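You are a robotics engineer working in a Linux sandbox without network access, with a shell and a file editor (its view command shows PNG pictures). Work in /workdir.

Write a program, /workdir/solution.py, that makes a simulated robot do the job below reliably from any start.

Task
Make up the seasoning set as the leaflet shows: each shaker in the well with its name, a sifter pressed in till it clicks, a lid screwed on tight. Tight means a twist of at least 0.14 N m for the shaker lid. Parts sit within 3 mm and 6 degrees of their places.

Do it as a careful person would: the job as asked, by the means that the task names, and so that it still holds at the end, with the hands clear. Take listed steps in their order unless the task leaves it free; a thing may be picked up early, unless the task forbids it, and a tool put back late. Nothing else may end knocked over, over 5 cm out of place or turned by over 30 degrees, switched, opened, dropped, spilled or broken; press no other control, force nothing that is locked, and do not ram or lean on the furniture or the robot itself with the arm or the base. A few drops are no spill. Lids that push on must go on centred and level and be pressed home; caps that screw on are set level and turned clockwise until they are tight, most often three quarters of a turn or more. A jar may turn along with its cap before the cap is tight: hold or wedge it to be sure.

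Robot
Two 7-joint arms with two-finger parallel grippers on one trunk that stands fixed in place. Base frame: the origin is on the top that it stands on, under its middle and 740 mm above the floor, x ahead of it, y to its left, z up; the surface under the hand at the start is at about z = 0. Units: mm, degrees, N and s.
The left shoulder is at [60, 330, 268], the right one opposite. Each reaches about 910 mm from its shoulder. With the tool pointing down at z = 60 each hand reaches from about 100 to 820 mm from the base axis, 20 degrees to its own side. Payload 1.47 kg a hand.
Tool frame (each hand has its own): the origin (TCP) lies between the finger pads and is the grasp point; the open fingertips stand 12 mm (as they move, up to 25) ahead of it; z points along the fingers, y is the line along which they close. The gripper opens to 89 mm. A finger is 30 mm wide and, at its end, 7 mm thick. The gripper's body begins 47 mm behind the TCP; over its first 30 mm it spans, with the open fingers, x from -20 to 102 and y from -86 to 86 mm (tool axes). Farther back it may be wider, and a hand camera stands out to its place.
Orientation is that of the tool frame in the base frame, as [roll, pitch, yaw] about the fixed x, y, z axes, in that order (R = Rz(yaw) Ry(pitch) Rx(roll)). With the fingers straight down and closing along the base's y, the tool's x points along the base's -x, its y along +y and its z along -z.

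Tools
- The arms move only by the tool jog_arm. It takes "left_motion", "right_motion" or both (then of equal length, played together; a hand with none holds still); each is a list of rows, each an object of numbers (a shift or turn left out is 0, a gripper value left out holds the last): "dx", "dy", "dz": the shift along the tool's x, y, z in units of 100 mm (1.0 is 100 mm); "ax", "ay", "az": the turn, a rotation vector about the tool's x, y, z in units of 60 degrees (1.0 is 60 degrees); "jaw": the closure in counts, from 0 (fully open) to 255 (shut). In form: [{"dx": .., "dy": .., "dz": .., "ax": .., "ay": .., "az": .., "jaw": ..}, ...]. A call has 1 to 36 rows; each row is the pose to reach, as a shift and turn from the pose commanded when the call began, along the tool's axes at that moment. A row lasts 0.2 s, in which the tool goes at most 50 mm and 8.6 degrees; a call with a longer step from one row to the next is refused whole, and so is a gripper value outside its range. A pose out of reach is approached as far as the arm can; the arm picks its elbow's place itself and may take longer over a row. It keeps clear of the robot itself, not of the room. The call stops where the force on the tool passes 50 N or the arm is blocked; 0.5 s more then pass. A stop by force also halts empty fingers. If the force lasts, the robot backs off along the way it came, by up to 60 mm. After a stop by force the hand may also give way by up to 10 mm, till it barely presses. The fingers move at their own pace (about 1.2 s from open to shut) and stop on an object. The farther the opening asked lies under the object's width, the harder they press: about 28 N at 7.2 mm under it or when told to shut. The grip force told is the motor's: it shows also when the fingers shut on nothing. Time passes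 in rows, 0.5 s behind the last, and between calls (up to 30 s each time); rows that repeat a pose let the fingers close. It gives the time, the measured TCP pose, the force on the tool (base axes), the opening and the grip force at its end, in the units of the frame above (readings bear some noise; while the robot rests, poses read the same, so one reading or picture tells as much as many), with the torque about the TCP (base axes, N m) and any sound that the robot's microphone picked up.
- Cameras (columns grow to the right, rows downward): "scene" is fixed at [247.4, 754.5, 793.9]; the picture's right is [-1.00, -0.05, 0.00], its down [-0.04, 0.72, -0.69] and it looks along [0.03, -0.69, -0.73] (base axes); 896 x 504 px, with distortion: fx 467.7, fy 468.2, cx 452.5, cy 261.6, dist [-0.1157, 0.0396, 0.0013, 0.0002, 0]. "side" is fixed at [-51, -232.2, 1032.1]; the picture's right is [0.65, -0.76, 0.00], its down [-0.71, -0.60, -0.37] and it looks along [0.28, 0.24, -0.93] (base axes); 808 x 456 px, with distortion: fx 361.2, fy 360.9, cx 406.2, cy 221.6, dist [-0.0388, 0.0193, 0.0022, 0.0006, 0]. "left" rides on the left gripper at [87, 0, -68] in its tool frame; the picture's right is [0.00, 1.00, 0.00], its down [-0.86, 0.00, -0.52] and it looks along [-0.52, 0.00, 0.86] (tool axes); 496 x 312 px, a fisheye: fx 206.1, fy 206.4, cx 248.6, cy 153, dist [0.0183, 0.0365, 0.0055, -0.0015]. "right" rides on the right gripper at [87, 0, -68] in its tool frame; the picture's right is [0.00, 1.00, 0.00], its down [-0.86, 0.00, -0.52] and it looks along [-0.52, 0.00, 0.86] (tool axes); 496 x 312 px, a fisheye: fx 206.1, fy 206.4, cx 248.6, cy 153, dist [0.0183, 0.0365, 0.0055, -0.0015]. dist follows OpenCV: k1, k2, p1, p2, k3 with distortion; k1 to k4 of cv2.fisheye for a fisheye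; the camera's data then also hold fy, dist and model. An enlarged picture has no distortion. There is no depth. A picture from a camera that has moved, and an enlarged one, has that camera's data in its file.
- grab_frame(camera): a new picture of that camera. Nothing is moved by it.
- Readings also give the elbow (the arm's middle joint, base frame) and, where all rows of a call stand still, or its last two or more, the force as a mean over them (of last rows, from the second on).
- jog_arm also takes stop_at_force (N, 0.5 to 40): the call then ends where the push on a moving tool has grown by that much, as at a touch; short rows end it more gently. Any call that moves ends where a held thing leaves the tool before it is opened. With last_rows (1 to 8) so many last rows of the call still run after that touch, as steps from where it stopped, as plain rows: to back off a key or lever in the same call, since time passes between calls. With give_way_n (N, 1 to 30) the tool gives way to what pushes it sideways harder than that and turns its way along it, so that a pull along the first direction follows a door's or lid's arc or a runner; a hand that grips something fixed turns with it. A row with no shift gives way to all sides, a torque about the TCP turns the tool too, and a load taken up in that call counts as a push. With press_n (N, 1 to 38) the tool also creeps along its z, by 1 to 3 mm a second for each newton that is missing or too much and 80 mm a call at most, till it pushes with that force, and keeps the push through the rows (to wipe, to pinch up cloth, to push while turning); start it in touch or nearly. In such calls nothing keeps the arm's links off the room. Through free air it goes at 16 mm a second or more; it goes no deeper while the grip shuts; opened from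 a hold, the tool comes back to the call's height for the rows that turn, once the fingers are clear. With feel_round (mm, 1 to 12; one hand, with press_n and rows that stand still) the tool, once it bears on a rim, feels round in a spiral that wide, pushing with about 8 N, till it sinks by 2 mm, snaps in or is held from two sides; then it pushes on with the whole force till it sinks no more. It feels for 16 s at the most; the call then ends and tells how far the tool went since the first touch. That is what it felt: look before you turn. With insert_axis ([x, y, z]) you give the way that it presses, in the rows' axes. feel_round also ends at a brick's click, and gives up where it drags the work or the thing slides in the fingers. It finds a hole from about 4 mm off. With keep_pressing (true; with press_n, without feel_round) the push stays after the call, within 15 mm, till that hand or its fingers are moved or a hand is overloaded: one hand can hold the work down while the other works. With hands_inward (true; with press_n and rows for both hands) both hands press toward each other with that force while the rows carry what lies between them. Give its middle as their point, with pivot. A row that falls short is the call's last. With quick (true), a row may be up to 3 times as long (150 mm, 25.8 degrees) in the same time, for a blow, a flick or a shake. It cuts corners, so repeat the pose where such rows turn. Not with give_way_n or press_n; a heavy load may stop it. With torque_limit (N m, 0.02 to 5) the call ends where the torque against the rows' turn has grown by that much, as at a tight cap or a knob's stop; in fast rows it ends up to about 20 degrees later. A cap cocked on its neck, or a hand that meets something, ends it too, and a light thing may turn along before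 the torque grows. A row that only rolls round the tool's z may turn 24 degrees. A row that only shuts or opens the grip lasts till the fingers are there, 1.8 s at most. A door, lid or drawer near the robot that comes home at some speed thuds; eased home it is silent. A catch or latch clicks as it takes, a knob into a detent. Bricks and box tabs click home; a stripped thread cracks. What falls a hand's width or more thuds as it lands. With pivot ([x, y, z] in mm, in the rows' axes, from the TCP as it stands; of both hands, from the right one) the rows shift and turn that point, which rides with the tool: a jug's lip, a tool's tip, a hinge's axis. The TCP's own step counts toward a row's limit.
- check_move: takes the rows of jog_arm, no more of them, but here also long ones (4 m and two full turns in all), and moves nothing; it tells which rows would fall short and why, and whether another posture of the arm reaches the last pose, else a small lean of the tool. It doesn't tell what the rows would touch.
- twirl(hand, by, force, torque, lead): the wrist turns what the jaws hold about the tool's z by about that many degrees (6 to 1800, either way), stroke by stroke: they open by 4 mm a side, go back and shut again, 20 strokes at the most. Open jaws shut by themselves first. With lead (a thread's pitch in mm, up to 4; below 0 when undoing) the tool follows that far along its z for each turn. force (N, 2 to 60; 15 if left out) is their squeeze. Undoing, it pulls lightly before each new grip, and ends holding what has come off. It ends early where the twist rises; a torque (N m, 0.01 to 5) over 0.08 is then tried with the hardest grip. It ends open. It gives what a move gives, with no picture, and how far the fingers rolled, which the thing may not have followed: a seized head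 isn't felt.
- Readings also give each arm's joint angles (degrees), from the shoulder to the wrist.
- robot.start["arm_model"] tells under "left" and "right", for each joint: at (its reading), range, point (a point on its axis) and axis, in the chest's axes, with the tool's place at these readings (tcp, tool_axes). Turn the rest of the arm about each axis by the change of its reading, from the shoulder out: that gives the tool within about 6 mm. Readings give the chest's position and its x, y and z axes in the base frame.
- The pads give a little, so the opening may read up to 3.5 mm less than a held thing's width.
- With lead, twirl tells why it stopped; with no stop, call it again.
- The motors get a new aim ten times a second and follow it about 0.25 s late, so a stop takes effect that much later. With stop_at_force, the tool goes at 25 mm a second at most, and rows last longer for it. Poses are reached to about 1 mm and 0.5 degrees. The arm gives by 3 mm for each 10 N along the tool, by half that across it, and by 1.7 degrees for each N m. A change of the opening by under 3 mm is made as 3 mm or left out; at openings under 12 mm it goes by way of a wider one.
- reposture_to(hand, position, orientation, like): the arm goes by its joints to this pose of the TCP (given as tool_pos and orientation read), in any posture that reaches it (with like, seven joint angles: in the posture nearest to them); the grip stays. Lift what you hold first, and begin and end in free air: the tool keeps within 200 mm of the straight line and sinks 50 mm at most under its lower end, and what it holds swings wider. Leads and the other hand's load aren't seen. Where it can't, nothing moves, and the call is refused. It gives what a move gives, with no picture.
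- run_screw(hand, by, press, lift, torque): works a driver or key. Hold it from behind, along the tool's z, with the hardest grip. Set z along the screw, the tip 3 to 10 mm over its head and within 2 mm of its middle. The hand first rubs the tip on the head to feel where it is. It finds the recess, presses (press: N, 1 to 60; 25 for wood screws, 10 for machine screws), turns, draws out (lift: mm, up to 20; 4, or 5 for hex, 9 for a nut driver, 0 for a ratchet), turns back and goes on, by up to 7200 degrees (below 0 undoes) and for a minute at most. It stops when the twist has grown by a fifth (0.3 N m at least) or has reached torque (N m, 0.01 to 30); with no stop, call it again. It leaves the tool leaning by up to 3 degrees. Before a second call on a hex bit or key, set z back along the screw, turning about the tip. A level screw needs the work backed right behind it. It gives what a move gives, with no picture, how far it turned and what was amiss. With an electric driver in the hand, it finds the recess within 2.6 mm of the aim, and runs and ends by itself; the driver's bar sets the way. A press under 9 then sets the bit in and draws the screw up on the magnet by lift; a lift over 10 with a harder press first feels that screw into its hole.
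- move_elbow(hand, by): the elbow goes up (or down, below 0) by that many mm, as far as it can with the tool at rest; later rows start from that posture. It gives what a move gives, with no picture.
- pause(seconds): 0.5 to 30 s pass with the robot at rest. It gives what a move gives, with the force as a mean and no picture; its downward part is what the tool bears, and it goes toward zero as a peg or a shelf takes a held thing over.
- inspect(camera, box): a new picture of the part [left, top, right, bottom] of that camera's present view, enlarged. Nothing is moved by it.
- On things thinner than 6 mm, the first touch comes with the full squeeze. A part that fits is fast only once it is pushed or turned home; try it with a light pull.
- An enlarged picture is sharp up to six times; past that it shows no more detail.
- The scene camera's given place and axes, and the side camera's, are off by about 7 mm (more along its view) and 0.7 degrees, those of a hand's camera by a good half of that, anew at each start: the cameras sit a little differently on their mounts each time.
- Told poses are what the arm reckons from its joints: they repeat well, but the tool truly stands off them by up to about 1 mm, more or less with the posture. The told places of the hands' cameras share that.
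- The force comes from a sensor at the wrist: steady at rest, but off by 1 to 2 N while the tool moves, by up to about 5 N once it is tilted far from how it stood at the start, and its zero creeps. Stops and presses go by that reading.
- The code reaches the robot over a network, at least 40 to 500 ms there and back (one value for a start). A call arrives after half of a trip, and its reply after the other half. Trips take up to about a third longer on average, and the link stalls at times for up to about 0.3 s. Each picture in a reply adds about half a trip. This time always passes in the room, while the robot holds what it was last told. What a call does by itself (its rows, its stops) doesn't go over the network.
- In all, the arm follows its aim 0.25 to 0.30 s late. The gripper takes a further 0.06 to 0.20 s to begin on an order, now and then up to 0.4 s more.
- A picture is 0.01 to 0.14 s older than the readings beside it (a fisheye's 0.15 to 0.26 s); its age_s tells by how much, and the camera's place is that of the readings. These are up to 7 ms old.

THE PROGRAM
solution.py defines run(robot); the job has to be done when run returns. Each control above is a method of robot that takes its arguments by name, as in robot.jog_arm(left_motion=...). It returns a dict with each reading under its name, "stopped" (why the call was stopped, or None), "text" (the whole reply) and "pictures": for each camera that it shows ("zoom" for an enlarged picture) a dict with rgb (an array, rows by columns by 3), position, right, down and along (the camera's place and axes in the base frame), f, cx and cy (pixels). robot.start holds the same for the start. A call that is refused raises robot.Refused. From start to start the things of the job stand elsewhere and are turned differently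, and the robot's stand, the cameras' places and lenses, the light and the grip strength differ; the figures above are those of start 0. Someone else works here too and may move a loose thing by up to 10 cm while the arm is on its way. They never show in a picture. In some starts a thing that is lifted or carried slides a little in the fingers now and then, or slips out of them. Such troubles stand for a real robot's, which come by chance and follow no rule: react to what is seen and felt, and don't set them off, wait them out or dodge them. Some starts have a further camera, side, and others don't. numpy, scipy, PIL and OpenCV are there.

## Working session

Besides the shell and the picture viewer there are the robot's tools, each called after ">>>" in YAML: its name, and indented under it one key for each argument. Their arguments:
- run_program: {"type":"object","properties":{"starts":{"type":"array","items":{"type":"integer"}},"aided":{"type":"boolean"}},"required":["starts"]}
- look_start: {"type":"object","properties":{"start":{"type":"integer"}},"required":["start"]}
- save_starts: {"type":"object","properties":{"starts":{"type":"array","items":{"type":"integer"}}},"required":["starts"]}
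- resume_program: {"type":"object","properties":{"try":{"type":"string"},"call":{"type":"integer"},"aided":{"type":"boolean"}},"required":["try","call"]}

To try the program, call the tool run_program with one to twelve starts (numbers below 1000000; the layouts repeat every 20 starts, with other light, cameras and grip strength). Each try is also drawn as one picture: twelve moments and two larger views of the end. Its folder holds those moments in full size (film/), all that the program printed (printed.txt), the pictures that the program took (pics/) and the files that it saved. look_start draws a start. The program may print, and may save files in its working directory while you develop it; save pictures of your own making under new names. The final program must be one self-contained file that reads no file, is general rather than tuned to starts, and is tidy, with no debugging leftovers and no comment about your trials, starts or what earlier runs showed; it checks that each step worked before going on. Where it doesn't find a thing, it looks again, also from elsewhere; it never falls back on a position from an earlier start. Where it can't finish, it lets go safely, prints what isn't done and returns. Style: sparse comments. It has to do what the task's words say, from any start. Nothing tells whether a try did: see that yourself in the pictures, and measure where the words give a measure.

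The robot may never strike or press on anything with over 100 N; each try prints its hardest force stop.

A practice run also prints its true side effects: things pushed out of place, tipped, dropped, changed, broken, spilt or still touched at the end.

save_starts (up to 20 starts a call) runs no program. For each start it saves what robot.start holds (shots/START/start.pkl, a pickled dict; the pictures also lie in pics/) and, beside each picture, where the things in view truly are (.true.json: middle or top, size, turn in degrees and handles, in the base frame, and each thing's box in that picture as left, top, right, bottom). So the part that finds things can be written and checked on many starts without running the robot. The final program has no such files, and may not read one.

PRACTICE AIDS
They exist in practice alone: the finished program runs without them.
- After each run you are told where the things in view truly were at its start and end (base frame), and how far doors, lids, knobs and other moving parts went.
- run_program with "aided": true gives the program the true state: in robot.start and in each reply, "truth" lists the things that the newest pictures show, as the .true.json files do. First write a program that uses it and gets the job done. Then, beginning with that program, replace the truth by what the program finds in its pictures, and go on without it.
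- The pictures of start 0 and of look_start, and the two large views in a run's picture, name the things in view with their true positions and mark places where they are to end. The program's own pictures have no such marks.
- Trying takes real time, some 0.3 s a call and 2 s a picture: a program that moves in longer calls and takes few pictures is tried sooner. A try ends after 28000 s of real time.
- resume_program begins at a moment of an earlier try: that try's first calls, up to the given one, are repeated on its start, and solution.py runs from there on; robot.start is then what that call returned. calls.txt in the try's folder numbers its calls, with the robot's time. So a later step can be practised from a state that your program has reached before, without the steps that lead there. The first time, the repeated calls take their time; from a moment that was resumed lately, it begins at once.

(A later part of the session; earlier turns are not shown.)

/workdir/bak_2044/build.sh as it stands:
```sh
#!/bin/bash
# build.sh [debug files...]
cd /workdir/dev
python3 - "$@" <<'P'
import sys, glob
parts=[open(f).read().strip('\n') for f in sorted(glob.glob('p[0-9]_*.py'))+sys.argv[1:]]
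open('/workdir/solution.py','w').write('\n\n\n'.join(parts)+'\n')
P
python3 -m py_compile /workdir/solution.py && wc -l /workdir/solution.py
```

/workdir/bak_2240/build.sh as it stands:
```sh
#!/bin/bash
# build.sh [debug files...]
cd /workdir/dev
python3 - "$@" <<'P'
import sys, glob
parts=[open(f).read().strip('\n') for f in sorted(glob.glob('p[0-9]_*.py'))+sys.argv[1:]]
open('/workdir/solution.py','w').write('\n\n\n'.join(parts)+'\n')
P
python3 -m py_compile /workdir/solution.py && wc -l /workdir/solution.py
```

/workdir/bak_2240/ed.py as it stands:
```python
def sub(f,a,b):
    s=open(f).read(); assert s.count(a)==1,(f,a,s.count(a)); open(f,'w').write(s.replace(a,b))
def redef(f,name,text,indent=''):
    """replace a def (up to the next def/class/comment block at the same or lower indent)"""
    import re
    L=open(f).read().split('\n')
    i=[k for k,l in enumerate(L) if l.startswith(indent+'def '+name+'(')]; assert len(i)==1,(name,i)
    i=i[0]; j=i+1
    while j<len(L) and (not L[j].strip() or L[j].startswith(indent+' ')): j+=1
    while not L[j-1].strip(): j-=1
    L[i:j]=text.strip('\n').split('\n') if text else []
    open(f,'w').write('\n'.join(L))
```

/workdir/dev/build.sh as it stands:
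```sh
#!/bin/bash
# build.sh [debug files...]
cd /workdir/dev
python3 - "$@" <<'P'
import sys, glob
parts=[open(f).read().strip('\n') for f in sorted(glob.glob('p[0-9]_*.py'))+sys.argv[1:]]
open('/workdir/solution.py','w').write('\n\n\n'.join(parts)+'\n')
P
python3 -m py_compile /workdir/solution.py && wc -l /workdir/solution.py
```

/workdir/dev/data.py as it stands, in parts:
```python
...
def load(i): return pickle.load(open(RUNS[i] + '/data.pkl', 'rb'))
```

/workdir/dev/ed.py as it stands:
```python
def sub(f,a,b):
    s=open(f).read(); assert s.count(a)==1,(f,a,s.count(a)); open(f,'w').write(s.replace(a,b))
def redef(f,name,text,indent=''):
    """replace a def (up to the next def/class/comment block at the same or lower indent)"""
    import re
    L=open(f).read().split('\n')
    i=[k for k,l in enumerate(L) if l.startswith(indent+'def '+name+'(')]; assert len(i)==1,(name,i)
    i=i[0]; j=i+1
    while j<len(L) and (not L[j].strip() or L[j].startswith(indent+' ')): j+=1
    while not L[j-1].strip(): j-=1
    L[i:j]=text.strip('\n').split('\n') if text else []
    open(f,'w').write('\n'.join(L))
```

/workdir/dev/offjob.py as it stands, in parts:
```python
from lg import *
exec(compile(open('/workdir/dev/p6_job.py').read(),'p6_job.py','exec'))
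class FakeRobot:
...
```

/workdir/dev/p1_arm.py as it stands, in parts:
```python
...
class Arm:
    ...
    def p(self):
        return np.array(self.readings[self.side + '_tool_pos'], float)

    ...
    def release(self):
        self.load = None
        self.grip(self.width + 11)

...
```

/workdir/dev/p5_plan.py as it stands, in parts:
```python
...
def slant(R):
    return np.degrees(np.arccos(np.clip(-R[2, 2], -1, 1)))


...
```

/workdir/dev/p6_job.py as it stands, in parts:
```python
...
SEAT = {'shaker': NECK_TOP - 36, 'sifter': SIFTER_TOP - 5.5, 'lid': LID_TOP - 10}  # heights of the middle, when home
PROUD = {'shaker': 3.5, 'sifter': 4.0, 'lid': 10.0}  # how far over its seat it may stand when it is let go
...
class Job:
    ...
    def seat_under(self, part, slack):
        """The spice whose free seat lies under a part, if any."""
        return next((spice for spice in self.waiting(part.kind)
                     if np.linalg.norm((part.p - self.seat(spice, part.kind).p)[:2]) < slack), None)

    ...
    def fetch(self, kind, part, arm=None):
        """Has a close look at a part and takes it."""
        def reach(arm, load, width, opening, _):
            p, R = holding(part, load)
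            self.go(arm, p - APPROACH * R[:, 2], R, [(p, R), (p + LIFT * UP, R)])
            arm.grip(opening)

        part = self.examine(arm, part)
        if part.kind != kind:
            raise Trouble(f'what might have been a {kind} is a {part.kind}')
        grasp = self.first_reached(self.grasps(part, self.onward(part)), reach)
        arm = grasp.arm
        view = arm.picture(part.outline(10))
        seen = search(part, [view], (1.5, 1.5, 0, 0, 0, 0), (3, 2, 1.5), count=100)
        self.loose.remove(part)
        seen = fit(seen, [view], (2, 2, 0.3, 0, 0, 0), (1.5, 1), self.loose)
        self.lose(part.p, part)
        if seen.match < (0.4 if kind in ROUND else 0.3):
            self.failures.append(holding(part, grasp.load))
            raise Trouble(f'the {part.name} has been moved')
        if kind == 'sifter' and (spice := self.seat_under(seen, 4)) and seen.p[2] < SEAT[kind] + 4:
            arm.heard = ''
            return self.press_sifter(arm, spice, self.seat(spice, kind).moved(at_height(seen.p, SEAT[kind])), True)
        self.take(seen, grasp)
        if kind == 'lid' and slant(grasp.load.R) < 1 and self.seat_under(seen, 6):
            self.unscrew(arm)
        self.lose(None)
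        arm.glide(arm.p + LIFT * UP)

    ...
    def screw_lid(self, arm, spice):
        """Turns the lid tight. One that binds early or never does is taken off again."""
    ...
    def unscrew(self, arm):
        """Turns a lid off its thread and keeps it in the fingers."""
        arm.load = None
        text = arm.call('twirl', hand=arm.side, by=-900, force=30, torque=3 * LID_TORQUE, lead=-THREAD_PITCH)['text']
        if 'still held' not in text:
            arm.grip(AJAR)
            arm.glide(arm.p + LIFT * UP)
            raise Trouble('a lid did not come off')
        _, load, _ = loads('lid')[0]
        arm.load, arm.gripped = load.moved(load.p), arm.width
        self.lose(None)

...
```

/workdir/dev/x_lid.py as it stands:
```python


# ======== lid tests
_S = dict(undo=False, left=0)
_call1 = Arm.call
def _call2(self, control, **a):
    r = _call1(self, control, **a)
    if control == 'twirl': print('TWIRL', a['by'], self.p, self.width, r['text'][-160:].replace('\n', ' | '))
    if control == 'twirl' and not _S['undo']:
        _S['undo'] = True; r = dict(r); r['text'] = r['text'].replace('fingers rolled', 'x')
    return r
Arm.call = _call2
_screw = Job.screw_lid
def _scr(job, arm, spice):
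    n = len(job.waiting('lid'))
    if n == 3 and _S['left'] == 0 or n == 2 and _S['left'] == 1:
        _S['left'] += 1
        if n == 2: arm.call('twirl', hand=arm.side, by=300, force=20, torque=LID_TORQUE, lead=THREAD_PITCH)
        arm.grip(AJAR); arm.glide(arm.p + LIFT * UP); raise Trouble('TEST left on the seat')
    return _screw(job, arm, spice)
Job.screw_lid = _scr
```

```bash
cd /workdir/dev; python3 - <<'E'
from ed import *
sub('p6_job.py',"""        if kind == 'lid' and slant(grasp.load.R) < 1 and self.seat_under(seen, 6):
            self.unscrew(arm)
""","""        if kind == 'lid' and slant(grasp.load.R) < 1 and (spice := self.seat_under(seen, 4)) and seen.p[2] < SEAT[kind] + PROUD[kind]:
            arm.release()
            return self.screw_lid(arm, spice)
""")
sub('p6_job.py',"""        \"\"\"Turns a lid off its thread and keeps it in the fingers.\"\"\"
        arm.load = None
""","""        \"\"\"Turns a lid off its thread and keeps it in the fingers.\"\"\"
""")
E
sed -n '/def fetch/,/def take/p' p6_job.py; sed -n 50,80p ../runs/026_start265/printed.txt | cut -c1-220
```

```text
    def fetch(self, kind, part, arm=None):
        """Has a close look at a part and takes it."""
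        def reach(arm, load, width, opening, _):
            p, R = holding(part, load)
            self.go(arm, p - APPROACH * R[:, 2], R, [(p, R), (p + LIFT * UP, R)])
            arm.grip(opening)

        part = self.examine(arm, part)
        if part.kind != kind:
            raise Trouble(f'what might have been a {kind} is a {part.kind}')
        grasp = self.first_reached(self.grasps(part, self.onward(part)), reach)
        arm = grasp.arm
        view = arm.picture(part.outline(10))
        seen = search(part, [view], (1.5, 1.5, 0, 0, 0, 0), (3, 2, 1.5), count=100)
        self.loose.remove(part)
        seen = fit(seen, [view], (2, 2, 0.3, 0, 0, 0), (1.5, 1), self.loose)
        self.lose(part.p, part)
        if seen.match < (0.4 if kind in ROUND else 0.3):
            self.failures.append(holding(part, grasp.load))
            raise Trouble(f'the {part.name} has been moved')
        if kind == 'sifter' and (spice := self.seat_under(seen, 4)) and seen.p[2] < SEAT[kind] + 4:
            arm.heard = ''
            return self.press_sifter(arm, spice, self.seat(spice, kind).moved(at_height(seen.p, SEAT[kind])), True)
        self.take(seen, grasp)
        if kind == 'lid' and slant(grasp.load.R) < 1 and (spice := self.seat_under(seen, 4)) and seen.p[2] < SEAT[kind] + PROUD[kind]:
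            arm.release()
            return self.screw_lid(arm, spice)
        self.lose(None)
        arm.glide(arm.p + LIFT * UP)

    def take(self, part, grasp):
#300 t414 cpu1.8 examine: left sifter [218.6  72.2   6.8] tilt 0.0 yaw 82.3 s0.00 m0.90 | truth sifter d=[ 0.6 -0.8  0.8] tilt 0 yaw -38.0
#308 t430 cpu0.0 take: left p [219.   72.4  31.1] head 157 slant 0 w 32.5 seen m0.91 load [ 0.1 -0.  24.1] lean [0. 0.]
   !! insert/go/travel reposture_to the sifter has slipped out of the fingers
the sifter has slipped out of the fingers
   #313 seek/look_round/look/go/travel reposture_to [286.4 230.6 136.4] w 0.0 stopped (left hand): the held thing left the tool; the commanded pose is now the measured one []
#321 t448 cpu8.0 seek: sifter swept False
  sifter [214.7 223.    5.6] tilt 2.4 yaw -13.5 s1.08 m0.72 | truth sifter d=[-0.3 -1.  -0.4] tilt 0 yaw -134.0
  lid [286.8  94.4  56.4] tilt 93.7 yaw -170.4 s0.50 m0.40 | truth shaker lid d=[-143.2   94.4   40.4] tilt 18 yaw 170.0
  lid [375.6 196.8  65. ] tilt 121.5 yaw 118.9 s0.46 m0.30 | truth shaker lid d=[-54.4 196.8  49. ] tilt 18 yaw 170.0
#327 t462 cpu1.8 examine: left sifter [215.  223.3   6.5] tilt 0.0 yaw 46.0 s0.00 m0.93 | truth sifter d=[ 0.  -0.7  0.5] tilt 0 yaw -134.0
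#343 t487 cpu0.0 take: right p [213.9 223.3  30.7] head 46 slant 0 w 33.6 seen m0.91 load [-0.1 -0.  24.1] lean [0. 0.]
#350 t496 cpu0.3 gauge_load: load [ 1.8 -0.7 24.5] lean [0.2 0. ] | truth sifter d=[-1.2 -0.   0.9] tilt 1 yaw -17.0
#351 t496 cpu0.1 gauge_seat: paprika [336.1 229.7  80.5] head 163
   felt down to [336.3 230.1  86.3] short of goal [0.3 0.4 8.8] F [0.3, -0.4, 1.0]  | truth sifter d=[-0.7  0.1  0.3] tilt 0 yaw -17.0
the sifter did not go in
#363 t513 cpu0.4 gauge_load: load [-0.8 -0.2 24.8] lean [0.3 0.4] | truth sifter d=[-1.8 -0.7  0.5] tilt 0 yaw -167.0
#364 t513 cpu0.1 gauge_seat: paprika [336.2 229.7  80.5] head 13
   felt down to [336.2 229.9  82.4] short of goal [-0.1  0.4  4.9] F [0.4, -1.0, 1.2]  | truth sifter d=[-0.8 -0.1  0.4] tilt 0 yaw -167.0
   #377 insert/press_sifter jog_arm [336.5 232.  110.7] w 0.0  ['heard: snap']
#377 t533 cpu0.0 done: paprika sifter
#389 t550 cpu1.7 examine: right sifter [ 426.  -169.3   16.6] tilt 0.0 yaw 11.1 s0.00 m0.93 | truth sifter d=[-1.  -0.3  0.6] tilt 0 yaw -169.0
#396 t562 cpu0.0 take: right p [ 425.4 -168.9   40.6] head -64 slant 0 w 32.5 seen m0.98 load [ 0.5 -0.  24. ] lean [0. 0.]
   !! insert/go/travel/call/rest pause the sifter has slipped out of the fingers
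   !! insert/go/travel reposture_to the sifter has slipped out of the fingers
the sifter has slipped out of the fingers
#409 t583 cpu5.5 seek: sifter swept False
  sifter [411.   98.9   6.1] tilt 179.1 yaw 161.1 s1.15 m0.83 | truth sifter d=[-1.  -0.1  0.1] tilt 180 yaw -138.0
#415 t595 cpu1.4 examine: right sifter [411.   98.7   6.4] tilt 180.0 yaw 101.6 s0.00 m0.89 | truth sifter d=[-1.  -0.3  0.4] tilt 180 yaw -138.0
#425 t612 cpu0.0 take: right p [412.9  85.4  31.1] head 102 slant 60 w 25.9 seen m0.89 load [-14.8   0.   23.9] lean [  -0. -120.]
#438 t632 cpu1.8 put_down: sifter [305.  -60.5  16. ] tilt 0.0 yaw -30.0 s0.00 m0.00 slant 40
#452 t655 cpu1.5 examine: left sifter [320.5 -74.1  16.3] tilt 180.0 yaw 149.1 s0.00 m0.86 | truth sifter d=[ 0.5 -1.1  0.3] tilt 180 yaw -91.0
```

```bash
cd /workdir/dev; ./build.sh dbg.py x_lid.py
```

```text
1816 /workdir/solution.py
```

>>> run_program:
  starts: [261,263,266,270,274,277]
  aided: true

```text
start 261: the program ran to its end; ended at 1534 s after 809 calls; force stops 0; side effects: none; picture: runs/027_start261/film.png
truly, at the start (base frame, mm): seasoning block middle [261.0, 154.0, 15.0], turned -97.0 degrees; garlic shaker middle [341.0, 502.0, 46.0], turned -113.0 degrees; paprika shaker middle [276.0, 481.0, 46.0], turned 95.0 degrees; basil shaker middle [397.0, 396.0, 21.0], turned -76.0 degrees; pepper shaker middle [277.0, 359.0, 46.0], turned 16.0 degrees; sifter middle [203.0, -93.0, 16.0], turned 90.0 degrees; sifter middle [42.0, -217.0, 6.0], turned -22.0 degrees; sifter middle [299.0, -104.0, 16.0], turned 85.0 degrees; sifter middle [275.0, -165.0, 16.0], turned 90.0 degrees; shaker lid middle [207.0, -261.0, 20.0], turned -30.0 degrees; shaker lid middle [304.0, -264.0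, 20.0], turned -179.0 degrees; shaker lid middle [377.0, -55.0, 16.0], turned 34.0 degrees; shaker lid middle [372.0, -192.0, 20.0], turned 44.0 degrees; seasoning set leaflet middle [527.0, 160.0, 133.0], turned -90.0 degrees; lid board middle [275.0, -165.0, 5.0], turned -90.0 degrees
truly, at the end (base frame, mm): seasoning block middle [261.0, 154.0, 15.0], turned -97.0 degrees; garlic shaker middle [287.0, 265.0, 46.0], turned 84.0 degrees; paprika shaker middle [277.0, 190.0, 46.0], turned -96.0 degrees; basil shaker middle [268.0, 115.0, 46.0], turned -97.0 degrees; pepper shaker middle [258.0, 41.0, 46.0], turned -7.0 degrees; sifter middle [277.0, 190.0, 81.0], turned -21.0 degrees; sifter middle [258.0, 41.0, 81.0], turned 83.0 degrees; sifter middle [287.0, 265.0, 81.0], turned -111.0 degrees; sifter middle [268.0, 115.0, 81.0], turned -112.0 degrees; shaker lid middle [258.0, 41.0, 80.0], turned -160.0 degrees; shaker lid middle [268.0, 115.0, 80.0], turned -54.0 degrees; shaker lid middle [287.0, 265.0, 80.0], turned -68.0 degrees; shaker lid middle [277.0, 190.0, 80.0], turned 24.0 degrees; basil plant middle [575.0, -461.0, 125.0], turned -90.0 degrees; shaker board middle [256.0, 433.0, 5.0], turned -87.0 degrees; lid board middle [275.0, -165.0, 5.0], turned -90.0 degrees
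 #759 fetch/_scr/screw_lid twirl [268.5 115.9  99.5] w 60.8 the twist at the wrist rose to the torque asked for ['fingers rolled: 228.0', 'strokes: 4']
TWIRL 720 [268.5 115.9  99.5] 60.8 9] | chest axes: [[1.0, 0.0, 0.0], [0.0, 1.0, 0.0], [0.0, 0.0, 1.0]] | fingers rolled: 228.0 | strokes: 4 | stopped: the twist at the wrist rose to the torque asked for
   #760 fetch/_scr/screw_lid/unscrew twirl [267.8 115.7 111.7] w 40.3 it has come off its thread and is still held ['fingers rolled: -620.0', 'strokes: 4']
TWIRL -900 [267.8 115.7 111.7] 40.3 , 267.9] | chest axes: [[1.0, 0.0, 0.0], [0.0, 1.0, 0.0], [0.0, 0.0, 1.0]] | fingers rolled: -620.0 | strokes: 4 | stopped: it has come off its thread and is still held
the basil lid did not come tight
#765 t1389 cpu0.7 gauge_load: load [-1.   0.8 20.5] lean [-0.3 -0. ] | truth shaker lid d=[-0.9  0.1 -0.1] tilt 0 yaw 128.0
#766 t1389 cpu0.1 gauge_seat: basil [267.  115.2  80. ] head -37
   felt down to [267.3 114.8  85.6] short of goal [ 0.3 -0.4  8.6] F [0.4, 0.0, 0.4]  | truth shaker lid d=[-1.7 -0.2 -0.4] tilt 0 yaw 128.0
   #774 insert/_scr/screw_lid twirl [267.9 115.7 100.2] w 60.8 the twist at the wrist rose to the torque asked for ['fingers rolled: 520.0', 'strokes: 5']
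TWIRL 720 [267.9 115.7 100.2] 60.8 9] | chest axes: [[1.0, 0.0, 0.0], [0.0, 1.0, 0.0], [0.0, 0.0, 1.0]] | fingers rolled: 520.0 | strokes: 5 | stopped: the twist at the wrist rose to the torque asked for
#774 t1441 cpu0.0 done: basil lid
#783 t1453 cpu1.4 examine: left lid [ 206.4 -261.4   20.6] tilt 0.0 yaw -11.0 s0.00 m0.79 | truth shaker lid d=[-0.6 -0.4  0.6] tilt 0 yaw -29.0
#790 t1464 cpu0.0 take: left p [ 207.2 -262.9   40.6] head -56 slant 0 w 41.9 seen m0.64 load [ 0.1  0.  19.6] lean [0. 0.]
#796 t1472 cpu0.7 gauge_load: load [-2.8  0.5 20.8] lean [0.1 0. ] | truth shaker lid d=[-0.8 -0.5 -0.1] tilt 0 yaw 19.0
#797 t1472 cpu0.1 gauge_seat: pepper [257.7  40.6  80. ] head -7
   felt down to [257.8  40.7  86.1] short of goal [0.1 0.2 9.1] F [0.9, -0.6, 0.4]  | truth shaker lid d=[-1.2 -0.3  0.1] tilt 0 yaw 19.0
   #802 insert/_scr/screw_lid twirl [259.1  41.3 101.6] w 62.1 the twist at the wrist rose to the torque asked for ['fingers rolled: 547.0', 'strokes: 5']
TWIRL 720 [259.1  41.3 101.6] 62.1 9] | chest axes: [[1.0, 0.0, 0.0], [0.0, 1.0, 0.0], [0.0, 0.0, 1.0]] | fingers rolled: 547.0 | strokes: 5 | stopped: the twist at the wrist rose to the torque asked for
#802 t1524 cpu0.0 done: pepper lid
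calls 809 pictures 125 real 885 cpu 132

start 263: the program ran to its end; ended at 1368 s after 675 calls; force stops 0; side effects: none; picture: runs/027_start263/film.png
truly, at the start (base frame, mm): seasoning block middle [300.0, 103.0, 15.0], turned -84.0 degrees; garlic shaker middle [366.0, 472.0, 46.0], turned -106.0 degrees; paprika shaker middle [274.0, 426.0, 46.0], turned -98.0 degrees; basil shaker middle [347.0, 311.0, 46.0], turned 79.0 degrees; pepper shaker middle [255.0, 356.0, 46.0], turned 1.0 degrees; sifter middle [255.0, -143.0, 16.0], turned 90.0 degrees; sifter middle [254.0, -215.0, 16.0], turned 90.0 degrees; sifter middle [345.0, -126.0, 16.0], turned 1.0 degrees; sifter middle [366.0, -231.0, 16.0], turned -3.0 degrees; shaker lid middle [193.0, -274.0, 10.0], turned -157.0 degrees; shaker lid middle [326.0, -287.0, 20.0], turned 90.0 degrees; shaker lid middle [401.0, -169.0, 20.0], turned -166.0 degrees; shaker lid middle [408.0, -309.0, 20.0], turned 178.0 degrees; seasoning set leaflet middle [568.0, 84.0, 133.0], turned -87.0 degrees; lid board middle [326.0, -215.0, 5.0], turned -90.0 degrees; shaker board middle [320.0, 380.0, 5.0], turned -90.0 degrees
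truly, at the end (base frame, mm): seasoning block middle [300.0, 103.0, 15.0], turned -84.0 degrees; garlic shaker middle [301.0, 216.0, 46.0], turned 8.0 degrees; paprika shaker middle [308.0, 141.0, 46.0], turned 5.0 degrees; basil shaker middle [316.0, 67.0, 46.0], turned 6.0 degrees; pepper shaker middle [323.0, -8.0, 46.0], turned -175.0 degrees; sifter middle [308.0, 141.0, 81.0], turned -10.0 degrees; sifter middle [323.0, -8.0, 81.0], turned 124.0 degrees; sifter middle [301.0, 216.0, 81.0], turned -126.0 degrees; sifter middle [316.0, 67.0, 81.0], turned 97.0 degrees; shaker lid middle [323.0, -8.0, 80.0], turned 30.0 degrees; shaker lid middle [308.0, 141.0, 80.0], turned 126.0 degrees; shaker lid middle [301.0, 216.0, 80.0], turned -10.0 degrees; shaker lid middle [316.0, 67.0, 80.0], turned 35.0 degrees; lid board middle [326.0, -215.0, 5.0], turned -90.0 degrees; shaker board middle [320.0, 380.0, 5.0], turned -90.0 degrees; basil plant middle [625.0, -511.0, 125.0], turned -90.0 degrees
.]
   #612 fetch/_scr/screw_lid twirl [316.1  67.4  98.9] w 60.7 the twist at the wrist rose to the torque asked for ['fingers rolled: 236.0', 'strokes: 3']
TWIRL 720 [316.1  67.4  98.9] 60.7 0] | chest axes: [[1.0, 0.0, 0.0], [0.0, 1.0, 0.0], [0.0, 0.0, 1.0]] | fingers rolled: 236.0 | strokes: 3 | stopped: the twist at the wrist rose to the torque asked for
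   #613 fetch/_scr/screw_lid/unscrew twirl [316.2  67.  110.9] w 42.1 it has come off its thread and is still held ['fingers rolled: -580.0', 'strokes: 4']
TWIRL -900 [316.2  67.  110.9] 42.1 , 268.0] | chest axes: [[1.0, 0.0, 0.0], [0.0, 1.0, 0.0], [0.0, 0.0, 1.0]] | fingers rolled: -580.0 | strokes: 4 | stopped: it has come off its thread and is still held
the basil lid did not come tight
#618 t1206 cpu0.7 gauge_load: load [ 0.9 -0.  19.7] lean [ 0.3 -0.6] | truth shaker lid d=[0.5 0.7 0.6] tilt 1 yaw -142.0
#619 t1206 cpu0.1 gauge_seat: basil [316.2  67.4  80. ] head 6
   felt down to [316.1  67.2  86.3] short of goal [-0.1 -0.2  9.3] F [-0.4, 0.9, 1.5]  | truth shaker lid d=[0.1 0.2 0.3] tilt 0 yaw -142.0
   #630 insert/_scr/screw_lid twirl [316.7  67.7 100.2] w 62.1 the twist at the wrist rose to the torque asked for ['fingers rolled: 520.0', 'strokes: 5']
TWIRL 720 [316.7  67.7 100.2] 62.1 0] | chest axes: [[1.0, 0.0, 0.0], [0.0, 1.0, 0.0], [0.0, 0.0, 1.0]] | fingers rolled: 520.0 | strokes: 5 | stopped: the twist at the wrist rose to the torque asked for
#630 t1263 cpu0.0 done: basil lid
#639 t1276 cpu1.6 examine: left lid [ 194.4 -272.7   10. ] tilt 0.0 yaw -2.4 s0.00 m0.84 | truth shaker lid d=[ 1.4  1.3 -0. ] tilt 0 yaw -157.0
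#646 t1290 cpu0.0 take: left p [ 193.5 -273.2   28.9] head -2 slant 0 w 42.1 seen m0.90 load [ 0.6 -0.  18.9] lean [0. 0.]
#652 t1297 cpu0.6 gauge_load: load [ 0.8 -0.2 19. ] lean [0.3 0.1] | truth shaker lid d=[0.5 0.5 0.6] tilt 0 yaw -149.0
#653 t1297 cpu0.1 gauge_seat: pepper [324.5  -6.5  80. ] head 6
   felt down to [324.6  -6.5  85.9] short of goal [-0.  -0.1  8.9] F [0.0, 0.6, 1.4]  | truth shaker lid d=[ 0.6  0.5 -0.1] tilt 0 yaw -149.0
   #668 insert/_scr/screw_lid twirl [323.9  -6.6  99.4] w 62.1 the twist at the wrist rose to the torque asked for ['fingers rolled: 527.0', 'strokes: 5']
TWIRL 720 [323.9  -6.6  99.4] 62.1 0] | chest axes: [[1.0, 0.0, 0.0], [0.0, 1.0, 0.0], [0.0, 0.0, 1.0]] | fingers rolled: 527.0 | strokes: 5 | stopped: the twist at the wrist rose to the torque asked for
#668 t1357 cpu0.0 done: pepper lid
calls 675 pictures 100 real 719 cpu 82

start 266: the program ran to its end; ended at 1483 s after 741 calls; force stops 0; side effects: none; picture: runs/027_start266/film.png
truly, at the start (base frame, mm): seasoning block middle [272.0, 143.0, 15.0], turned -88.0 degrees; garlic shaker middle [290.0, 456.0, 46.0], turned -41.0 degrees; paprika shaker middle [202.0, 472.0, 46.0], turned 25.0 degrees; basil shaker middle [318.0, 351.0, 46.0], turned -140.0 degrees; pepper shaker middle [224.0, 384.0, 46.0], turned -94.0 degrees; sifter middle [203.0, -93.0, 16.0], turned 90.0 degrees; sifter middle [203.0, -165.0, 16.0], turned 90.0 degrees; sifter middle [377.0, -59.0, 16.0], turned -107.0 degrees; sifter middle [363.0, -269.0, 16.0], turned 142.0 degrees; shaker lid middle [109.0, -228.0, 10.0], turned 170.0 degrees; shaker lid middle [269.0, -176.0, 20.0], turned 178.0 degrees; shaker lid middle [230.0, -282.0, 17.0], turned -48.0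 degrees; shaker lid middle [313.0, -71.0, 20.0], turned 34.0 degrees; seasoning set leaflet middle [523.0, 128.0, 133.0], turned -88.0 degrees; lid board middle [275.0, -165.0, 5.0], turned -90.0 degrees; shaker board middle [270.0, 430.0, 5.0], turned -90.0 degrees
truly, at the end (base frame, mm): seasoning block middle [272.0, 143.0, 15.0], turned -88.0 degrees; garlic shaker middle [280.0, 256.0, 46.0], turned 2.0 degrees; paprika shaker middle [283.0, 182.0, 46.0], turned -178.0 degrees; basil shaker middle [286.0, 106.0, 46.0], turned 2.0 degrees; pepper shaker middle [288.0, 31.0, 46.0], turned 3.0 degrees; sifter middle [280.0, 256.0, 81.0], turned -13.0 degrees; sifter middle [286.0, 106.0, 81.0], turned -117.0 degrees; sifter middle [283.0, 182.0, 81.0], turned -148.0 degrees; sifter middle [288.0, 31.0, 81.0], turned -87.0 degrees; shaker lid middle [288.0, 31.0, 80.0], turned -96.0 degrees; shaker lid middle [283.0, 182.0, 80.0], turned 1.0 degrees; shaker lid middle [286.0, 106.0, 80.0], turned 104.0 degrees; shaker lid middle [280.0, 256.0, 80.0], turned -165.0 degrees; basil plant middle [575.0, -461.0, 125.0], turned -90.0 degrees; shaker board middle [270.0, 430.0, 5.0], turned -90.0 degrees; lid board middle [275.0, -165.0, 5.0], turned -90.0 degrees
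60 fetch/_scr/screw_lid/unscrew twirl [285.2 105.7 112.3] w 40.7 it has come off its thread and is still held ['fingers rolled: -720.0', 'strokes: 5']
TWIRL -900 [285.2 105.7 112.3] 40.7 , 268.1] | chest axes: [[1.0, 0.0, 0.0], [0.0, 1.0, 0.0], [0.0, 0.0, 1.0]] | fingers rolled: -720.0 | strokes: 5 | stopped: it has come off its thread and is still held
the basil lid did not come tight
#665 t1277 cpu0.4 gauge_load: load [-1.  -0.  19.1] lean [0.1 0.3] | truth shaker lid d=[-1.2  0.1  0.7] tilt 0 yaw -74.0
#666 t1277 cpu0.1 gauge_seat: basil [284.2 106.1  80. ] head 2
   felt down to [284.  106.1  86.1] short of goal [-0.1  0.1  9.1] F [0.6, -0.2, 0.9]  | truth shaker lid d=[-1.   0.1  0.1] tilt 0 yaw -74.0
   #675 insert/_scr/screw_lid twirl [285.4 105.6  99. ] w 60.7 the twist at the wrist rose to the torque asked for ['fingers rolled: 534.0', 'strokes: 5']
TWIRL 720 [285.4 105.6  99. ] 60.7 1] | chest axes: [[1.0, 0.0, 0.0], [0.0, 1.0, 0.0], [0.0, 0.0, 1.0]] | fingers rolled: 534.0 | strokes: 5 | stopped: the twist at the wrist rose to the torque asked for
#675 t1331 cpu0.0 done: basil lid
#690 t1355 cpu2.2 examine: right lid [ 110.  -228.2   10. ] tilt 0.0 yaw 4.8 s0.00 m0.93 | truth shaker lid d=[ 1.  -0.2 -0. ] tilt 0 yaw 170.0
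#698 t1371 cpu0.0 take: right p [ 111.8 -226.9   32.4] head 35 slant 30 w 40.5 seen m0.88 load [ 9.3 -0.  20.4] lean [  0. -30.]
#706 t1387 cpu0.7 put_down: lid [ 260.5 -104.3   20. ] tilt 0.0 yaw -0.0 s0.00 m0.00 slant 30
#713 t1396 cpu1.0 examine: right lid [ 260.8 -104.3   20.3] tilt 0.0 yaw 8.0 s0.00 m0.82 | truth shaker lid d=[0.8 0.7 0.3] tilt 0 yaw 165.0
#721 t1411 cpu0.0 take: right p [ 261.  -103.8   38.6] head -97 slant 0 w 41.6 seen m0.94 load [ 0.1  0.  18.6] lean [0. 0.]
#728 t1423 cpu0.6 gauge_load: load [-0.8  0.9 18.6] lean [ 0.  -0.2] | truth shaker lid d=[1.1 0.9 0.4] tilt 0 yaw 83.0
#729 t1423 cpu0.1 gauge_seat: pepper [290.3  32.2  80. ] head -178
   felt down to [289.8  32.6  86.4] short of goal [-0.5  0.5  9.4] F [0.3, 0.5, 1.3]  | truth shaker lid d=[1.8 1.6 0.4] tilt 0 yaw 83.0
   #736 insert/_scr/screw_lid twirl [288.4  32.   98.6] w 62.0 the twist at the wrist rose to the torque asked for ['fingers rolled: 551.0', 'strokes: 5']
TWIRL 720 [288.4  32.   98.6] 62.0 1] | chest axes: [[1.0, 0.0, 0.0], [0.0, 1.0, 0.0], [0.0, 0.0, 1.0]] | fingers rolled: 551.0 | strokes: 5 | stopped: the twist at the wrist rose to the torque asked for
#736 t1475 cpu0.0 done: pepper lid
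calls 741 pictures 112 real 817 cpu 112

start 270: the program ran to its end; ended at 1542 s after 664 calls; force stops 0; side effects: none; picture: runs/027_start270/film.png
truly, at the start (base frame, mm): seasoning block middle [299.0, 193.0, 15.0], turned -85.0 degrees; garlic shaker middle [337.0, 568.0, 46.0], turned -1.0 degrees; paprika shaker middle [274.0, 473.0, 46.0], turned 14.0 degrees; basil shaker middle [391.0, 391.0, 46.0], turned -75.0 degrees; pepper shaker middle [348.0, 502.0, 46.0], turned -68.0 degrees; sifter middle [253.0, -43.0, 16.0], turned 90.0 degrees; sifter middle [253.0, -218.0, 16.0], turned -115.0 degrees; sifter middle [311.0, -50.0, 16.0], turned 155.0 degrees; sifter middle [328.0, -166.0, 16.0], turned 37.0 degrees; shaker lid middle [181.0, -221.0, 10.0], turned -76.0 degrees; shaker lid middle [400.0, -112.0, 20.0], turned 156.0 degrees; shaker lid middle [390.0, -7.0, 20.0], turned 176.0 degrees; shaker lid middle [386.0, -230.0, 19.0], turned -91.0 degrees; seasoning set leaflet middle [571.0, 238.0, 133.0], turned -83.0 degrees; lid board middle [325.0, -115.0, 5.0], turned -90.0 degrees; shaker board middle [320.0, 480.0, 5.0], turned -90.0 degrees
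truly, at the end (base frame, mm): seasoning block middle [299.0, 193.0, 15.0], turned -85.0 degrees; garlic shaker middle [300.0, 306.0, 46.0], turned -85.0 degrees; paprika shaker middle [307.0, 231.0, 46.0], turned -176.0 degrees; basil shaker middle [314.0, 157.0, 46.0], turned 94.0 degrees; pepper shaker middle [322.0, 82.0, 46.0], turned -84.0 degrees; sifter middle [307.0, 231.0, 81.0], turned 109.0 degrees; sifter middle [322.0, 82.0, 81.0], turned 126.0 degrees; sifter middle [300.0, 306.0, 81.0], turned -25.0 degrees; sifter middle [314.0, 157.0, 81.0], turned -86.0 degrees; shaker lid middle [314.0, 157.0, 80.0], turned 58.0 degrees; shaker lid middle [300.0, 306.0, 80.0], turned 62.0 degrees; shaker lid middle [307.0, 231.0, 80.0], turned -62.0 degrees; shaker lid middle [322.0, 82.0, 80.0], turned -8.0 degrees; shaker board middle [320.0, 480.0, 5.0], turned -90.0 degrees; basil plant middle [625.0, -411.0, 125.0], turned -90.0 degrees; lid board middle [325.0, -115.0, 5.0], turned -90.0 degrees
etch/_scr/screw_lid twirl [314.6 156.9  99.2] w 61.9 the twist at the wrist rose to the torque asked for ['fingers rolled: 228.0', 'strokes: 4']
TWIRL 720 [314.6 156.9  99.2] 61.9 0] | chest axes: [[1.0, 0.0, 0.0], [0.0, 1.0, 0.0], [0.0, 0.0, 1.0]] | fingers rolled: 228.0 | strokes: 4 | stopped: the twist at the wrist rose to the torque asked for
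   #608 fetch/_scr/screw_lid/unscrew twirl [315.2 156.9 111.3] w 42.1 it has come off its thread and is still held ['fingers rolled: -630.0', 'strokes: 4']
TWIRL -900 [315.2 156.9 111.3] 42.1 , 268.0] | chest axes: [[1.0, 0.0, 0.0], [0.0, 1.0, 0.0], [0.0, 0.0, 1.0]] | fingers rolled: -630.0 | strokes: 4 | stopped: it has come off its thread and is still held
the basil lid did not come tight
#613 t1372 cpu0.5 gauge_load: load [-0.1  1.  19.7] lean [-0.4  0.3] | truth shaker lid d=[-0.7 -0.7  0. ] tilt 1 yaw -118.0
#614 t1372 cpu0.1 gauge_seat: basil [314.  155.5  80. ] head 5
   felt down to [314.1 155.3  86.1] short of goal [ 0.1 -0.3  9.1] F [-0.5, 0.3, 0.7]  | truth shaker lid d=[-0.9 -0.7  0.1] tilt 0 yaw -118.0
   #621 insert/_scr/screw_lid twirl [314.2 156.2 100.8] w 61.9 the twist at the wrist rose to the torque asked for ['fingers rolled: 530.0', 'strokes: 5']
TWIRL 720 [314.2 156.2 100.8] 61.9 0] | chest axes: [[1.0, 0.0, 0.0], [0.0, 1.0, 0.0], [0.0, 0.0, 1.0]] | fingers rolled: 530.0 | strokes: 5 | stopped: the twist at the wrist rose to the torque asked for
#621 t1427 cpu0.0 done: basil lid
#634 t1449 cpu1.4 examine: right lid [ 386.  -228.2   19.5] tilt 28.3 yaw 24.5 s1.03 m0.75 | truth shaker lid d=[-0.   1.8  1.5] tilt 28 yaw -91.0
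#643 t1466 cpu0.0 take: right p [ 386.4 -237.3   36.2] head -78 slant 28 w 40.8 seen m0.94 load [ 0.3  0.  19.3] lean [0. 0.]
#649 t1477 cpu0.6 gauge_load: load [ 1.7  1.5 18.7] lean [ 0.2 -0.3] | truth shaker lid d=[0.3 1.4 0.5] tilt 1 yaw 172.0
#650 t1477 cpu0.1 gauge_seat: pepper [322.3  82.9  80. ] head -175
   felt down to [322.1  83.1  86.3] short of goal [-0.2  0.2  9.3] F [-0.3, 0.2, 0.2]  | truth shaker lid d=[0.1 2.1 0.3] tilt 0 yaw 172.0
   #658 insert/_scr/screw_lid twirl [320.8  81.8  99.9] w 60.8 the twist at the wrist rose to the torque asked for ['fingers rolled: 529.0', 'strokes: 5']
TWIRL 720 [320.8  81.8  99.9] 60.8 0] | chest axes: [[1.0, 0.0, 0.0], [0.0, 1.0, 0.0], [0.0, 0.0, 1.0]] | fingers rolled: 529.0 | strokes: 5 | stopped: the twist at the wrist rose to the torque asked for
#658 t1532 cpu0.0 done: pepper lid
calls 664 pictures 109 real 792 cpu 92

start 274: the program ran to its end; ended at 1468 s after 682 calls; force stops 0; side effects: none; picture: runs/027_start274/film.png
truly, at the start (base frame, mm): seasoning block middle [312.0, 105.0, 15.0], turned -84.0 degrees; garlic shaker middle [388.0, 464.0, 46.0], turned -91.0 degrees; paprika shaker middle [281.0, 423.0, 46.0], turned 113.0 degrees; basil shaker middle [424.0, 389.0, 43.0], turned -44.0 degrees; pepper shaker middle [268.0, 358.0, 46.0], turned -92.0 degrees; sifter middle [253.0, -143.0, 16.0], turned 90.0 degrees; sifter middle [253.0, -215.0, 16.0], turned 90.0 degrees; sifter middle [367.0, -212.0, 16.0], turned -143.0 degrees; sifter middle [289.0, -288.0, 16.0], turned -93.0 degrees; shaker lid middle [228.0, -294.0, 20.0], turned 30.0 degrees; shaker lid middle [434.0, -209.0, 20.0], turned -61.0 degrees; shaker lid middle [313.0, -119.0, 20.0], turned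 96.0 degrees; shaker lid middle [420.0, -330.0, 17.0], turned -146.0 degrees; seasoning set leaflet middle [564.0, 96.0, 133.0], turned -89.0 degrees; lid board middle [325.0, -215.0, 5.0], turned -90.0 degrees; shaker board middle [313.0, 405.0, 5.0], turned -88.0 degrees
truly, at the end (base frame, mm): seasoning block middle [312.0, 105.0, 15.0], turned -84.0 degrees; garlic shaker middle [312.0, 218.0, 46.0], turned 96.0 degrees; paprika shaker middle [320.0, 143.0, 46.0], turned -175.0 degrees; basil shaker middle [328.0, 68.0, 46.0], turned -173.0 degrees; pepper shaker middle [336.0, -6.0, 46.0], turned 95.0 degrees; sifter middle [312.0, 218.0, 81.0], turned -144.0 degrees; sifter middle [336.0, -6.0, 81.0], turned 124.0 degrees; sifter middle [320.0, 143.0, 81.0], turned -176.0 degrees; sifter middle [328.0, 68.0, 81.0], turned 51.0 degrees; shaker lid middle [328.0, 68.0, 80.0], turned 158.0 degrees; shaker lid middle [320.0, 143.0, 80.0], turned 148.0 degrees; shaker lid middle [312.0, 218.0, 80.0], turned -72.0 degrees; shaker lid middle [336.0, -6.0, 80.0], turned 130.0 degrees; lid board middle [325.0, -215.0, 5.0], turned -90.0 degrees; shaker board middle [313.0, 405.0, 5.0], turned -88.0 degrees; basil plant middle [625.0, -511.0, 125.0], turned -90.0 degrees
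ew_lid/unscrew twirl [327.4  67.8 111.9] w 41.9 it has come off its thread and is still held ['fingers rolled: -550.0', 'strokes: 4']
TWIRL -900 [327.4  67.8 111.9] 41.9 , 268.2] | chest axes: [[1.0, 0.0, 0.0], [0.0, 1.0, 0.0], [0.0, 0.0, 1.0]] | fingers rolled: -550.0 | strokes: 4 | stopped: it has come off its thread and is still held
the basil lid did not come tight
#602 t1254 cpu0.7 gauge_load: load [ 3.2  0.5 19.1] lean [0.  1.3] | truth shaker lid d=[-4.   0.4  1.8] tilt 1 yaw -21.0
#603 t1254 cpu0.1 gauge_seat: basil [326.3  68.8  80. ] head -174
   felt down to [325.8  68.7  95.7] short of goal [-0.6 -0.1 18.7] F [0.5, -0.1, -0.8]  | truth shaker lid d=[-4.2  0.7  1.7] tilt 5 yaw -22.0
   #617 insert/_scr/screw_lid twirl [328.1  68.7 102.8] w 62.5 the twist at the wrist rose to the torque asked for ['fingers rolled: 543.0', 'strokes: 5']
TWIRL 720 [328.1  68.7 102.8] 62.5 2] | chest axes: [[1.0, 0.0, 0.0], [0.0, 1.0, 0.0], [0.0, 0.0, 1.0]] | fingers rolled: 543.0 | strokes: 5 | stopped: the twist at the wrist rose to the torque asked for
#617 t1316 cpu0.0 done: basil lid
#626 t1329 cpu2.0 examine: right lid [ 418.5 -328.5   17.7] tilt 21.5 yaw -100.7 s1.14 m0.84 | truth shaker lid d=[-1.5  1.5  0.7] tilt 21 yaw -146.0
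#635 t1348 cpu0.0 take: right p [ 419.7 -330.2   37.8] head -83 slant 4 w 41.9 seen m0.95 load [-1.2 -0.  20.4] lean [ 0. 20.]
#643 t1363 cpu0.5 put_down: lid [ 395.2 -285.    20. ] tilt 0.0 yaw -105.0 s0.00 m0.00 slant 20
#650 t1376 cpu1.3 examine: right lid [ 393.8 -285.5   20.5] tilt 0.0 yaw 8.2 s0.00 m0.86 | truth shaker lid d=[-2.2  0.5  0.5] tilt 0 yaw -152.0
#657 t1391 cpu0.0 take: right p [ 393.8 -285.5   39.4] head 83 slant 0 w 41.6 seen m0.89 load [ 0. -0. 19.] lean [0. 0.]
#663 t1399 cpu0.7 gauge_load: load [ 1.  -0.1 19.4] lean [-0.  0.] | truth shaker lid d=[-1.1  0.4  0.7] tilt 0 yaw -50.0
#664 t1399 cpu0.1 gauge_seat: pepper [334.3  -5.2  80. ] head -174
   felt down to [333.8  -5.3  86.2] short of goal [-0.4  0.1  9.2] F [0.1, -0.7, -0.2]  | truth shaker lid d=[-2.2 -0.3  0.2] tilt 0 yaw -50.0
   #677 insert/_scr/screw_lid twirl [334.7  -5.8 101.1] w 61.9 the twist at the wrist rose to the torque asked for ['fingers rolled: 553.0', 'strokes: 5']
TWIRL 720 [334.7  -5.8 101.1] 61.9 2] | chest axes: [[1.0, 0.0, 0.0], [0.0, 1.0, 0.0], [0.0, 0.0, 1.0]] | fingers rolled: 553.0 | strokes: 5 | stopped: the twist at the wrist rose to the torque asked for
#677 t1459 cpu0.0 done: pepper lid
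calls 682 pictures 103 real 747 cpu 87

start 277: the program ran to its end; ended at 1390 s after 763 calls; force stops 0; side effects: none; picture: runs/027_start277/film.png
truly, at the start (base frame, mm): seasoning block middle [255.0, 190.0, 15.0], turned -90.0 degrees; garlic shaker middle [394.0, 487.0, 37.0], turned 79.0 degrees; paprika shaker middle [218.0, 475.0, 46.0], turned 71.0 degrees; basil shaker middle [345.0, 337.0, 21.0], turned -175.0 degrees; pepper shaker middle [221.0, 400.0, 46.0], turned -18.0 degrees; sifter middle [203.0, -43.0, 16.0], turned 90.0 degrees; sifter middle [112.0, -189.0, 6.0], turned 166.0 degrees; sifter middle [282.0, -8.0, 16.0], turned -50.0 degrees; sifter middle [254.0, -140.0, 16.0], turned -74.0 degrees; shaker lid middle [187.0, -177.0, 20.0], turned 147.0 degrees; shaker lid middle [311.0, -197.0, 20.0], turned 89.0 degrees; shaker lid middle [373.0, -44.0, 20.0], turned -35.0 degrees; shaker lid middle [376.0, -143.0, 20.0], turned 106.0 degrees; seasoning set leaflet middle [511.0, 276.0, 133.0], turned -89.0 degrees; lid board middle [275.0, -115.0, 5.0], turned -90.0 degrees; shaker board middle [258.0, 479.0, 5.0], turned -83.0 degrees
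truly, at the end (base frame, mm): seasoning block middle [255.0, 190.0, 15.0], turned -90.0 degrees; garlic shaker middle [267.0, 303.0, 46.0], turned -90.0 degrees; paprika shaker middle [267.0, 227.0, 46.0], turned 180.0 degrees; basil shaker middle [267.0, 153.0, 46.0], turned 0.0 degrees; pepper shaker middle [267.0, 78.0, 46.0], turned -89.0 degrees; sifter middle [267.0, 227.0, 81.0], turned -135.0 degrees; sifter middle [267.0, 78.0, 81.0], turned -57.0 degrees; sifter middle [267.0, 153.0, 81.0], turned -165.0 degrees; sifter middle [267.0, 303.0, 81.0], turned 120.0 degrees; shaker lid middle [267.0, 227.0, 80.0], turned 44.0 degrees; shaker lid middle [267.0, 153.0, 80.0], turned 11.0 degrees; shaker lid middle [267.0, 78.0, 80.0], turned -150.0 degrees; shaker lid middle [267.0, 303.0, 80.0], turned -152.0 degrees; basil plant middle [575.0, -411.0, 125.0], turned -90.0 degrees; shaker board middle [258.0, 479.0, 5.0], turned -83.0 degrees; lid board middle [275.0, -115.0, 5.0], turned -90.0 degrees
 0.]
   #709 fetch/_scr/screw_lid twirl [267.4 152.5  99.9] w 61.9 the twist at the wrist rose to the torque asked for ['fingers rolled: 242.0', 'strokes: 3']
TWIRL 720 [267.4 152.5  99.9] 61.9 9] | chest axes: [[1.0, 0.0, 0.0], [0.0, 1.0, 0.0], [0.0, 0.0, 1.0]] | fingers rolled: 242.0 | strokes: 3 | stopped: the twist at the wrist rose to the torque asked for
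   #710 fetch/_scr/screw_lid/unscrew twirl [267.  152.7 112. ] w 40.2 it has come off its thread and is still held ['fingers rolled: -640.0', 'strokes: 4']
TWIRL -900 [267.  152.7 112. ] 40.2 , 267.9] | chest axes: [[1.0, 0.0, 0.0], [0.0, 1.0, 0.0], [0.0, 0.0, 1.0]] | fingers rolled: -640.0 | strokes: 4 | stopped: it has come off its thread and is still held
the basil lid did not come tight
#715 t1246 cpu0.5 gauge_load: load [-0.8  0.3 20.3] lean [-0.4  0.7] | truth shaker lid d=[-0.1  0.1  0.6] tilt 1 yaw -165.0
#716 t1246 cpu0.1 gauge_seat: basil [266.9 152.7  80. ] head 0
   felt down to [266.6 152.5  85.8] short of goal [-0.2 -0.2  8.8] F [0.1, -0.1, 0.3]  | truth shaker lid d=[-0.4 -0.5 -0.2] tilt 0 yaw -165.0
   #722 insert/_scr/screw_lid twirl [266.8 152.1 101. ] w 61.2 the twist at the wrist rose to the torque asked for ['fingers rolled: 531.0', 'strokes: 5']
TWIRL 720 [266.8 152.1 101. ] 61.2 9] | chest axes: [[1.0, 0.0, 0.0], [0.0, 1.0, 0.0], [0.0, 0.0, 1.0]] | fingers rolled: 531.0 | strokes: 5 | stopped: the twist at the wrist rose to the torque asked for
#722 t1295 cpu0.0 done: basil lid
#735 t1312 cpu1.2 examine: right lid [373.6 -43.8  20.6] tilt 0.0 yaw -4.0 s0.00 m0.93 | truth shaker lid d=[0.6 0.2 0.6] tilt 0 yaw -35.0
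#743 t1327 cpu0.0 take: right p [373.3 -44.1  39.4] head 116 slant 0 w 42.0 seen m0.82 load [-0.1  0.  18.7] lean [0. 0.]
#748 t1332 cpu0.7 gauge_load: load [-1.5  1.  18.4] lean [-0.  -0.4] | truth shaker lid d=[1.9 0.4 0.8] tilt 0 yaw 29.0
#749 t1332 cpu0.1 gauge_seat: pepper [269.6  77.7  80. ] head 180
   felt down to [269.2  78.1  86.7] short of goal [-0.3  0.3  9.7] F [-0.5, 0.9, 0.1]  | truth shaker lid d=[1.2 0.1 0.7] tilt 0 yaw 29.0
   #757 insert/_scr/screw_lid twirl [267.2  77.9  99. ] w 62.3 the twist at the wrist rose to the torque asked for ['fingers rolled: 535.0', 'strokes: 5']
TWIRL 720 [267.2  77.9  99. ] 62.3 9] | chest axes: [[1.0, 0.0, 0.0], [0.0, 1.0, 0.0], [0.0, 0.0, 1.0]] | fingers rolled: 535.0 | strokes: 5 | stopped: the twist at the wrist rose to the torque asked for
#757 t1383 cpu0.0 done: pepper lid
calls 763 pictures 115 real 793 cpu 113
```

```bash
cd /workdir/dev; ./build.sh; ls ../runs/027_start261 ../runs/027_start261/film; python3 -m pyflakes ../solution.py 2>&1 | head; grep -n "#" ../solution.py | grep -v "^.*'#" | cut -c1-190; awk 'length>140' ../solution.py | wc -l; cp ../solution.py ../bak_0300/solution_tidy1.py
```

```text
1714 /workdir/solution.py
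../runs/027_start261:
calls.txt
film
film.png
log.pkl
pics
printed.txt
solution.py

../runs/027_start261/film:
00_0s.png
01_48s.png
02_83s.png
03_163s.png
04_254s.png
05_350s.png
06_532s.png
07_694s.png
08_856s.png
09_1086s.png
10_1276s.png
11_1534s.png
python3.13: No module named pyflakes
16:# Sizes in mm. A thing's frame has its origin in the middle and z along its axis.
32:TRIES = 4  # with one grip
51:# ---------------------------------------------------------------- geometry
197:# ---------------------------------------------------------------- arms
314:        self.load = None  # the held thing, in the tool's frame
315:        self.gripped = 0.0  # the opening at which it was taken
316:        self.faults = 0  # tries that have failed with this grip
487:# ---------------------------------------------------------------- pictures
489:# Pictures are judged by three tints, from log colour: lightness, greyness (against wood) and greenness.
549:# ---------------------------------------------------------------- fitting things to pictures
551:# How the tints fall across a border, from its inner to its outer side; 1 is a clear border.
620:# Caps in the fingers lie in shadow and in front of anything; so does a sifter in its shaker.
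753:    # Besides the mount and the block, each picture has a little slack: the arm stands off its told poses.
764:# ---------------------------------------------------------------- finding things
766:LIKELY = 0.45  # the score from which a part seen from afar is worth a look
1009:# ---------------------------------------------------------------- choosing poses
1014:# Where the pads meet a thing: its width there, height over its middle, offset along the tool's x, depth behind the fingertips.
1022:STROKE = 170  # how far the hand swings round as it tightens a lid
1023:ENTRY = {'shaker': 20.0, 'sifter': 7.0, 'lid': 16.0}  # how far over its seat a part first meets what takes it
1025:# The tilts at which a thing can lie, with how far off them and how high it may be let go, and the cost of going on from there.
1121:            cost += squeeze(room, 2.5, 12) / 2 if room > 2.5 else 150 - 10 * room  # a graze is the last resort
1200:# ---------------------------------------------------------------- the job
1203:SEAT = {'shaker': NECK_TOP - 36, 'sifter': SIFTER_TOP - 5.5, 'lid': LID_TOP - 10}  # heights of the middle, when home
1204:PROUD = {'shaker': 3.5, 'sifter': 4.0, 'lid': 10.0}  # how far over its seat it may stand when it is let go
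1207:# The survey: the camera's place and heading, with the hand high over everything.
1230:        self.loose, self.doubts = [], []  # parts that lie about, and what may be such a part
1233:        self.failures = []  # the tool's poses at which something came to nothing
1234:        self.snags = {spice: [] for spice in SPICES}  # the arm of each failed try at a well
1237:    # ---- what is where
1272:    # ---- moving and looking
1423:    # ---- taking and putting down
1525:    # ---- fitting the parts
1657:    # ---- the whole
1
```

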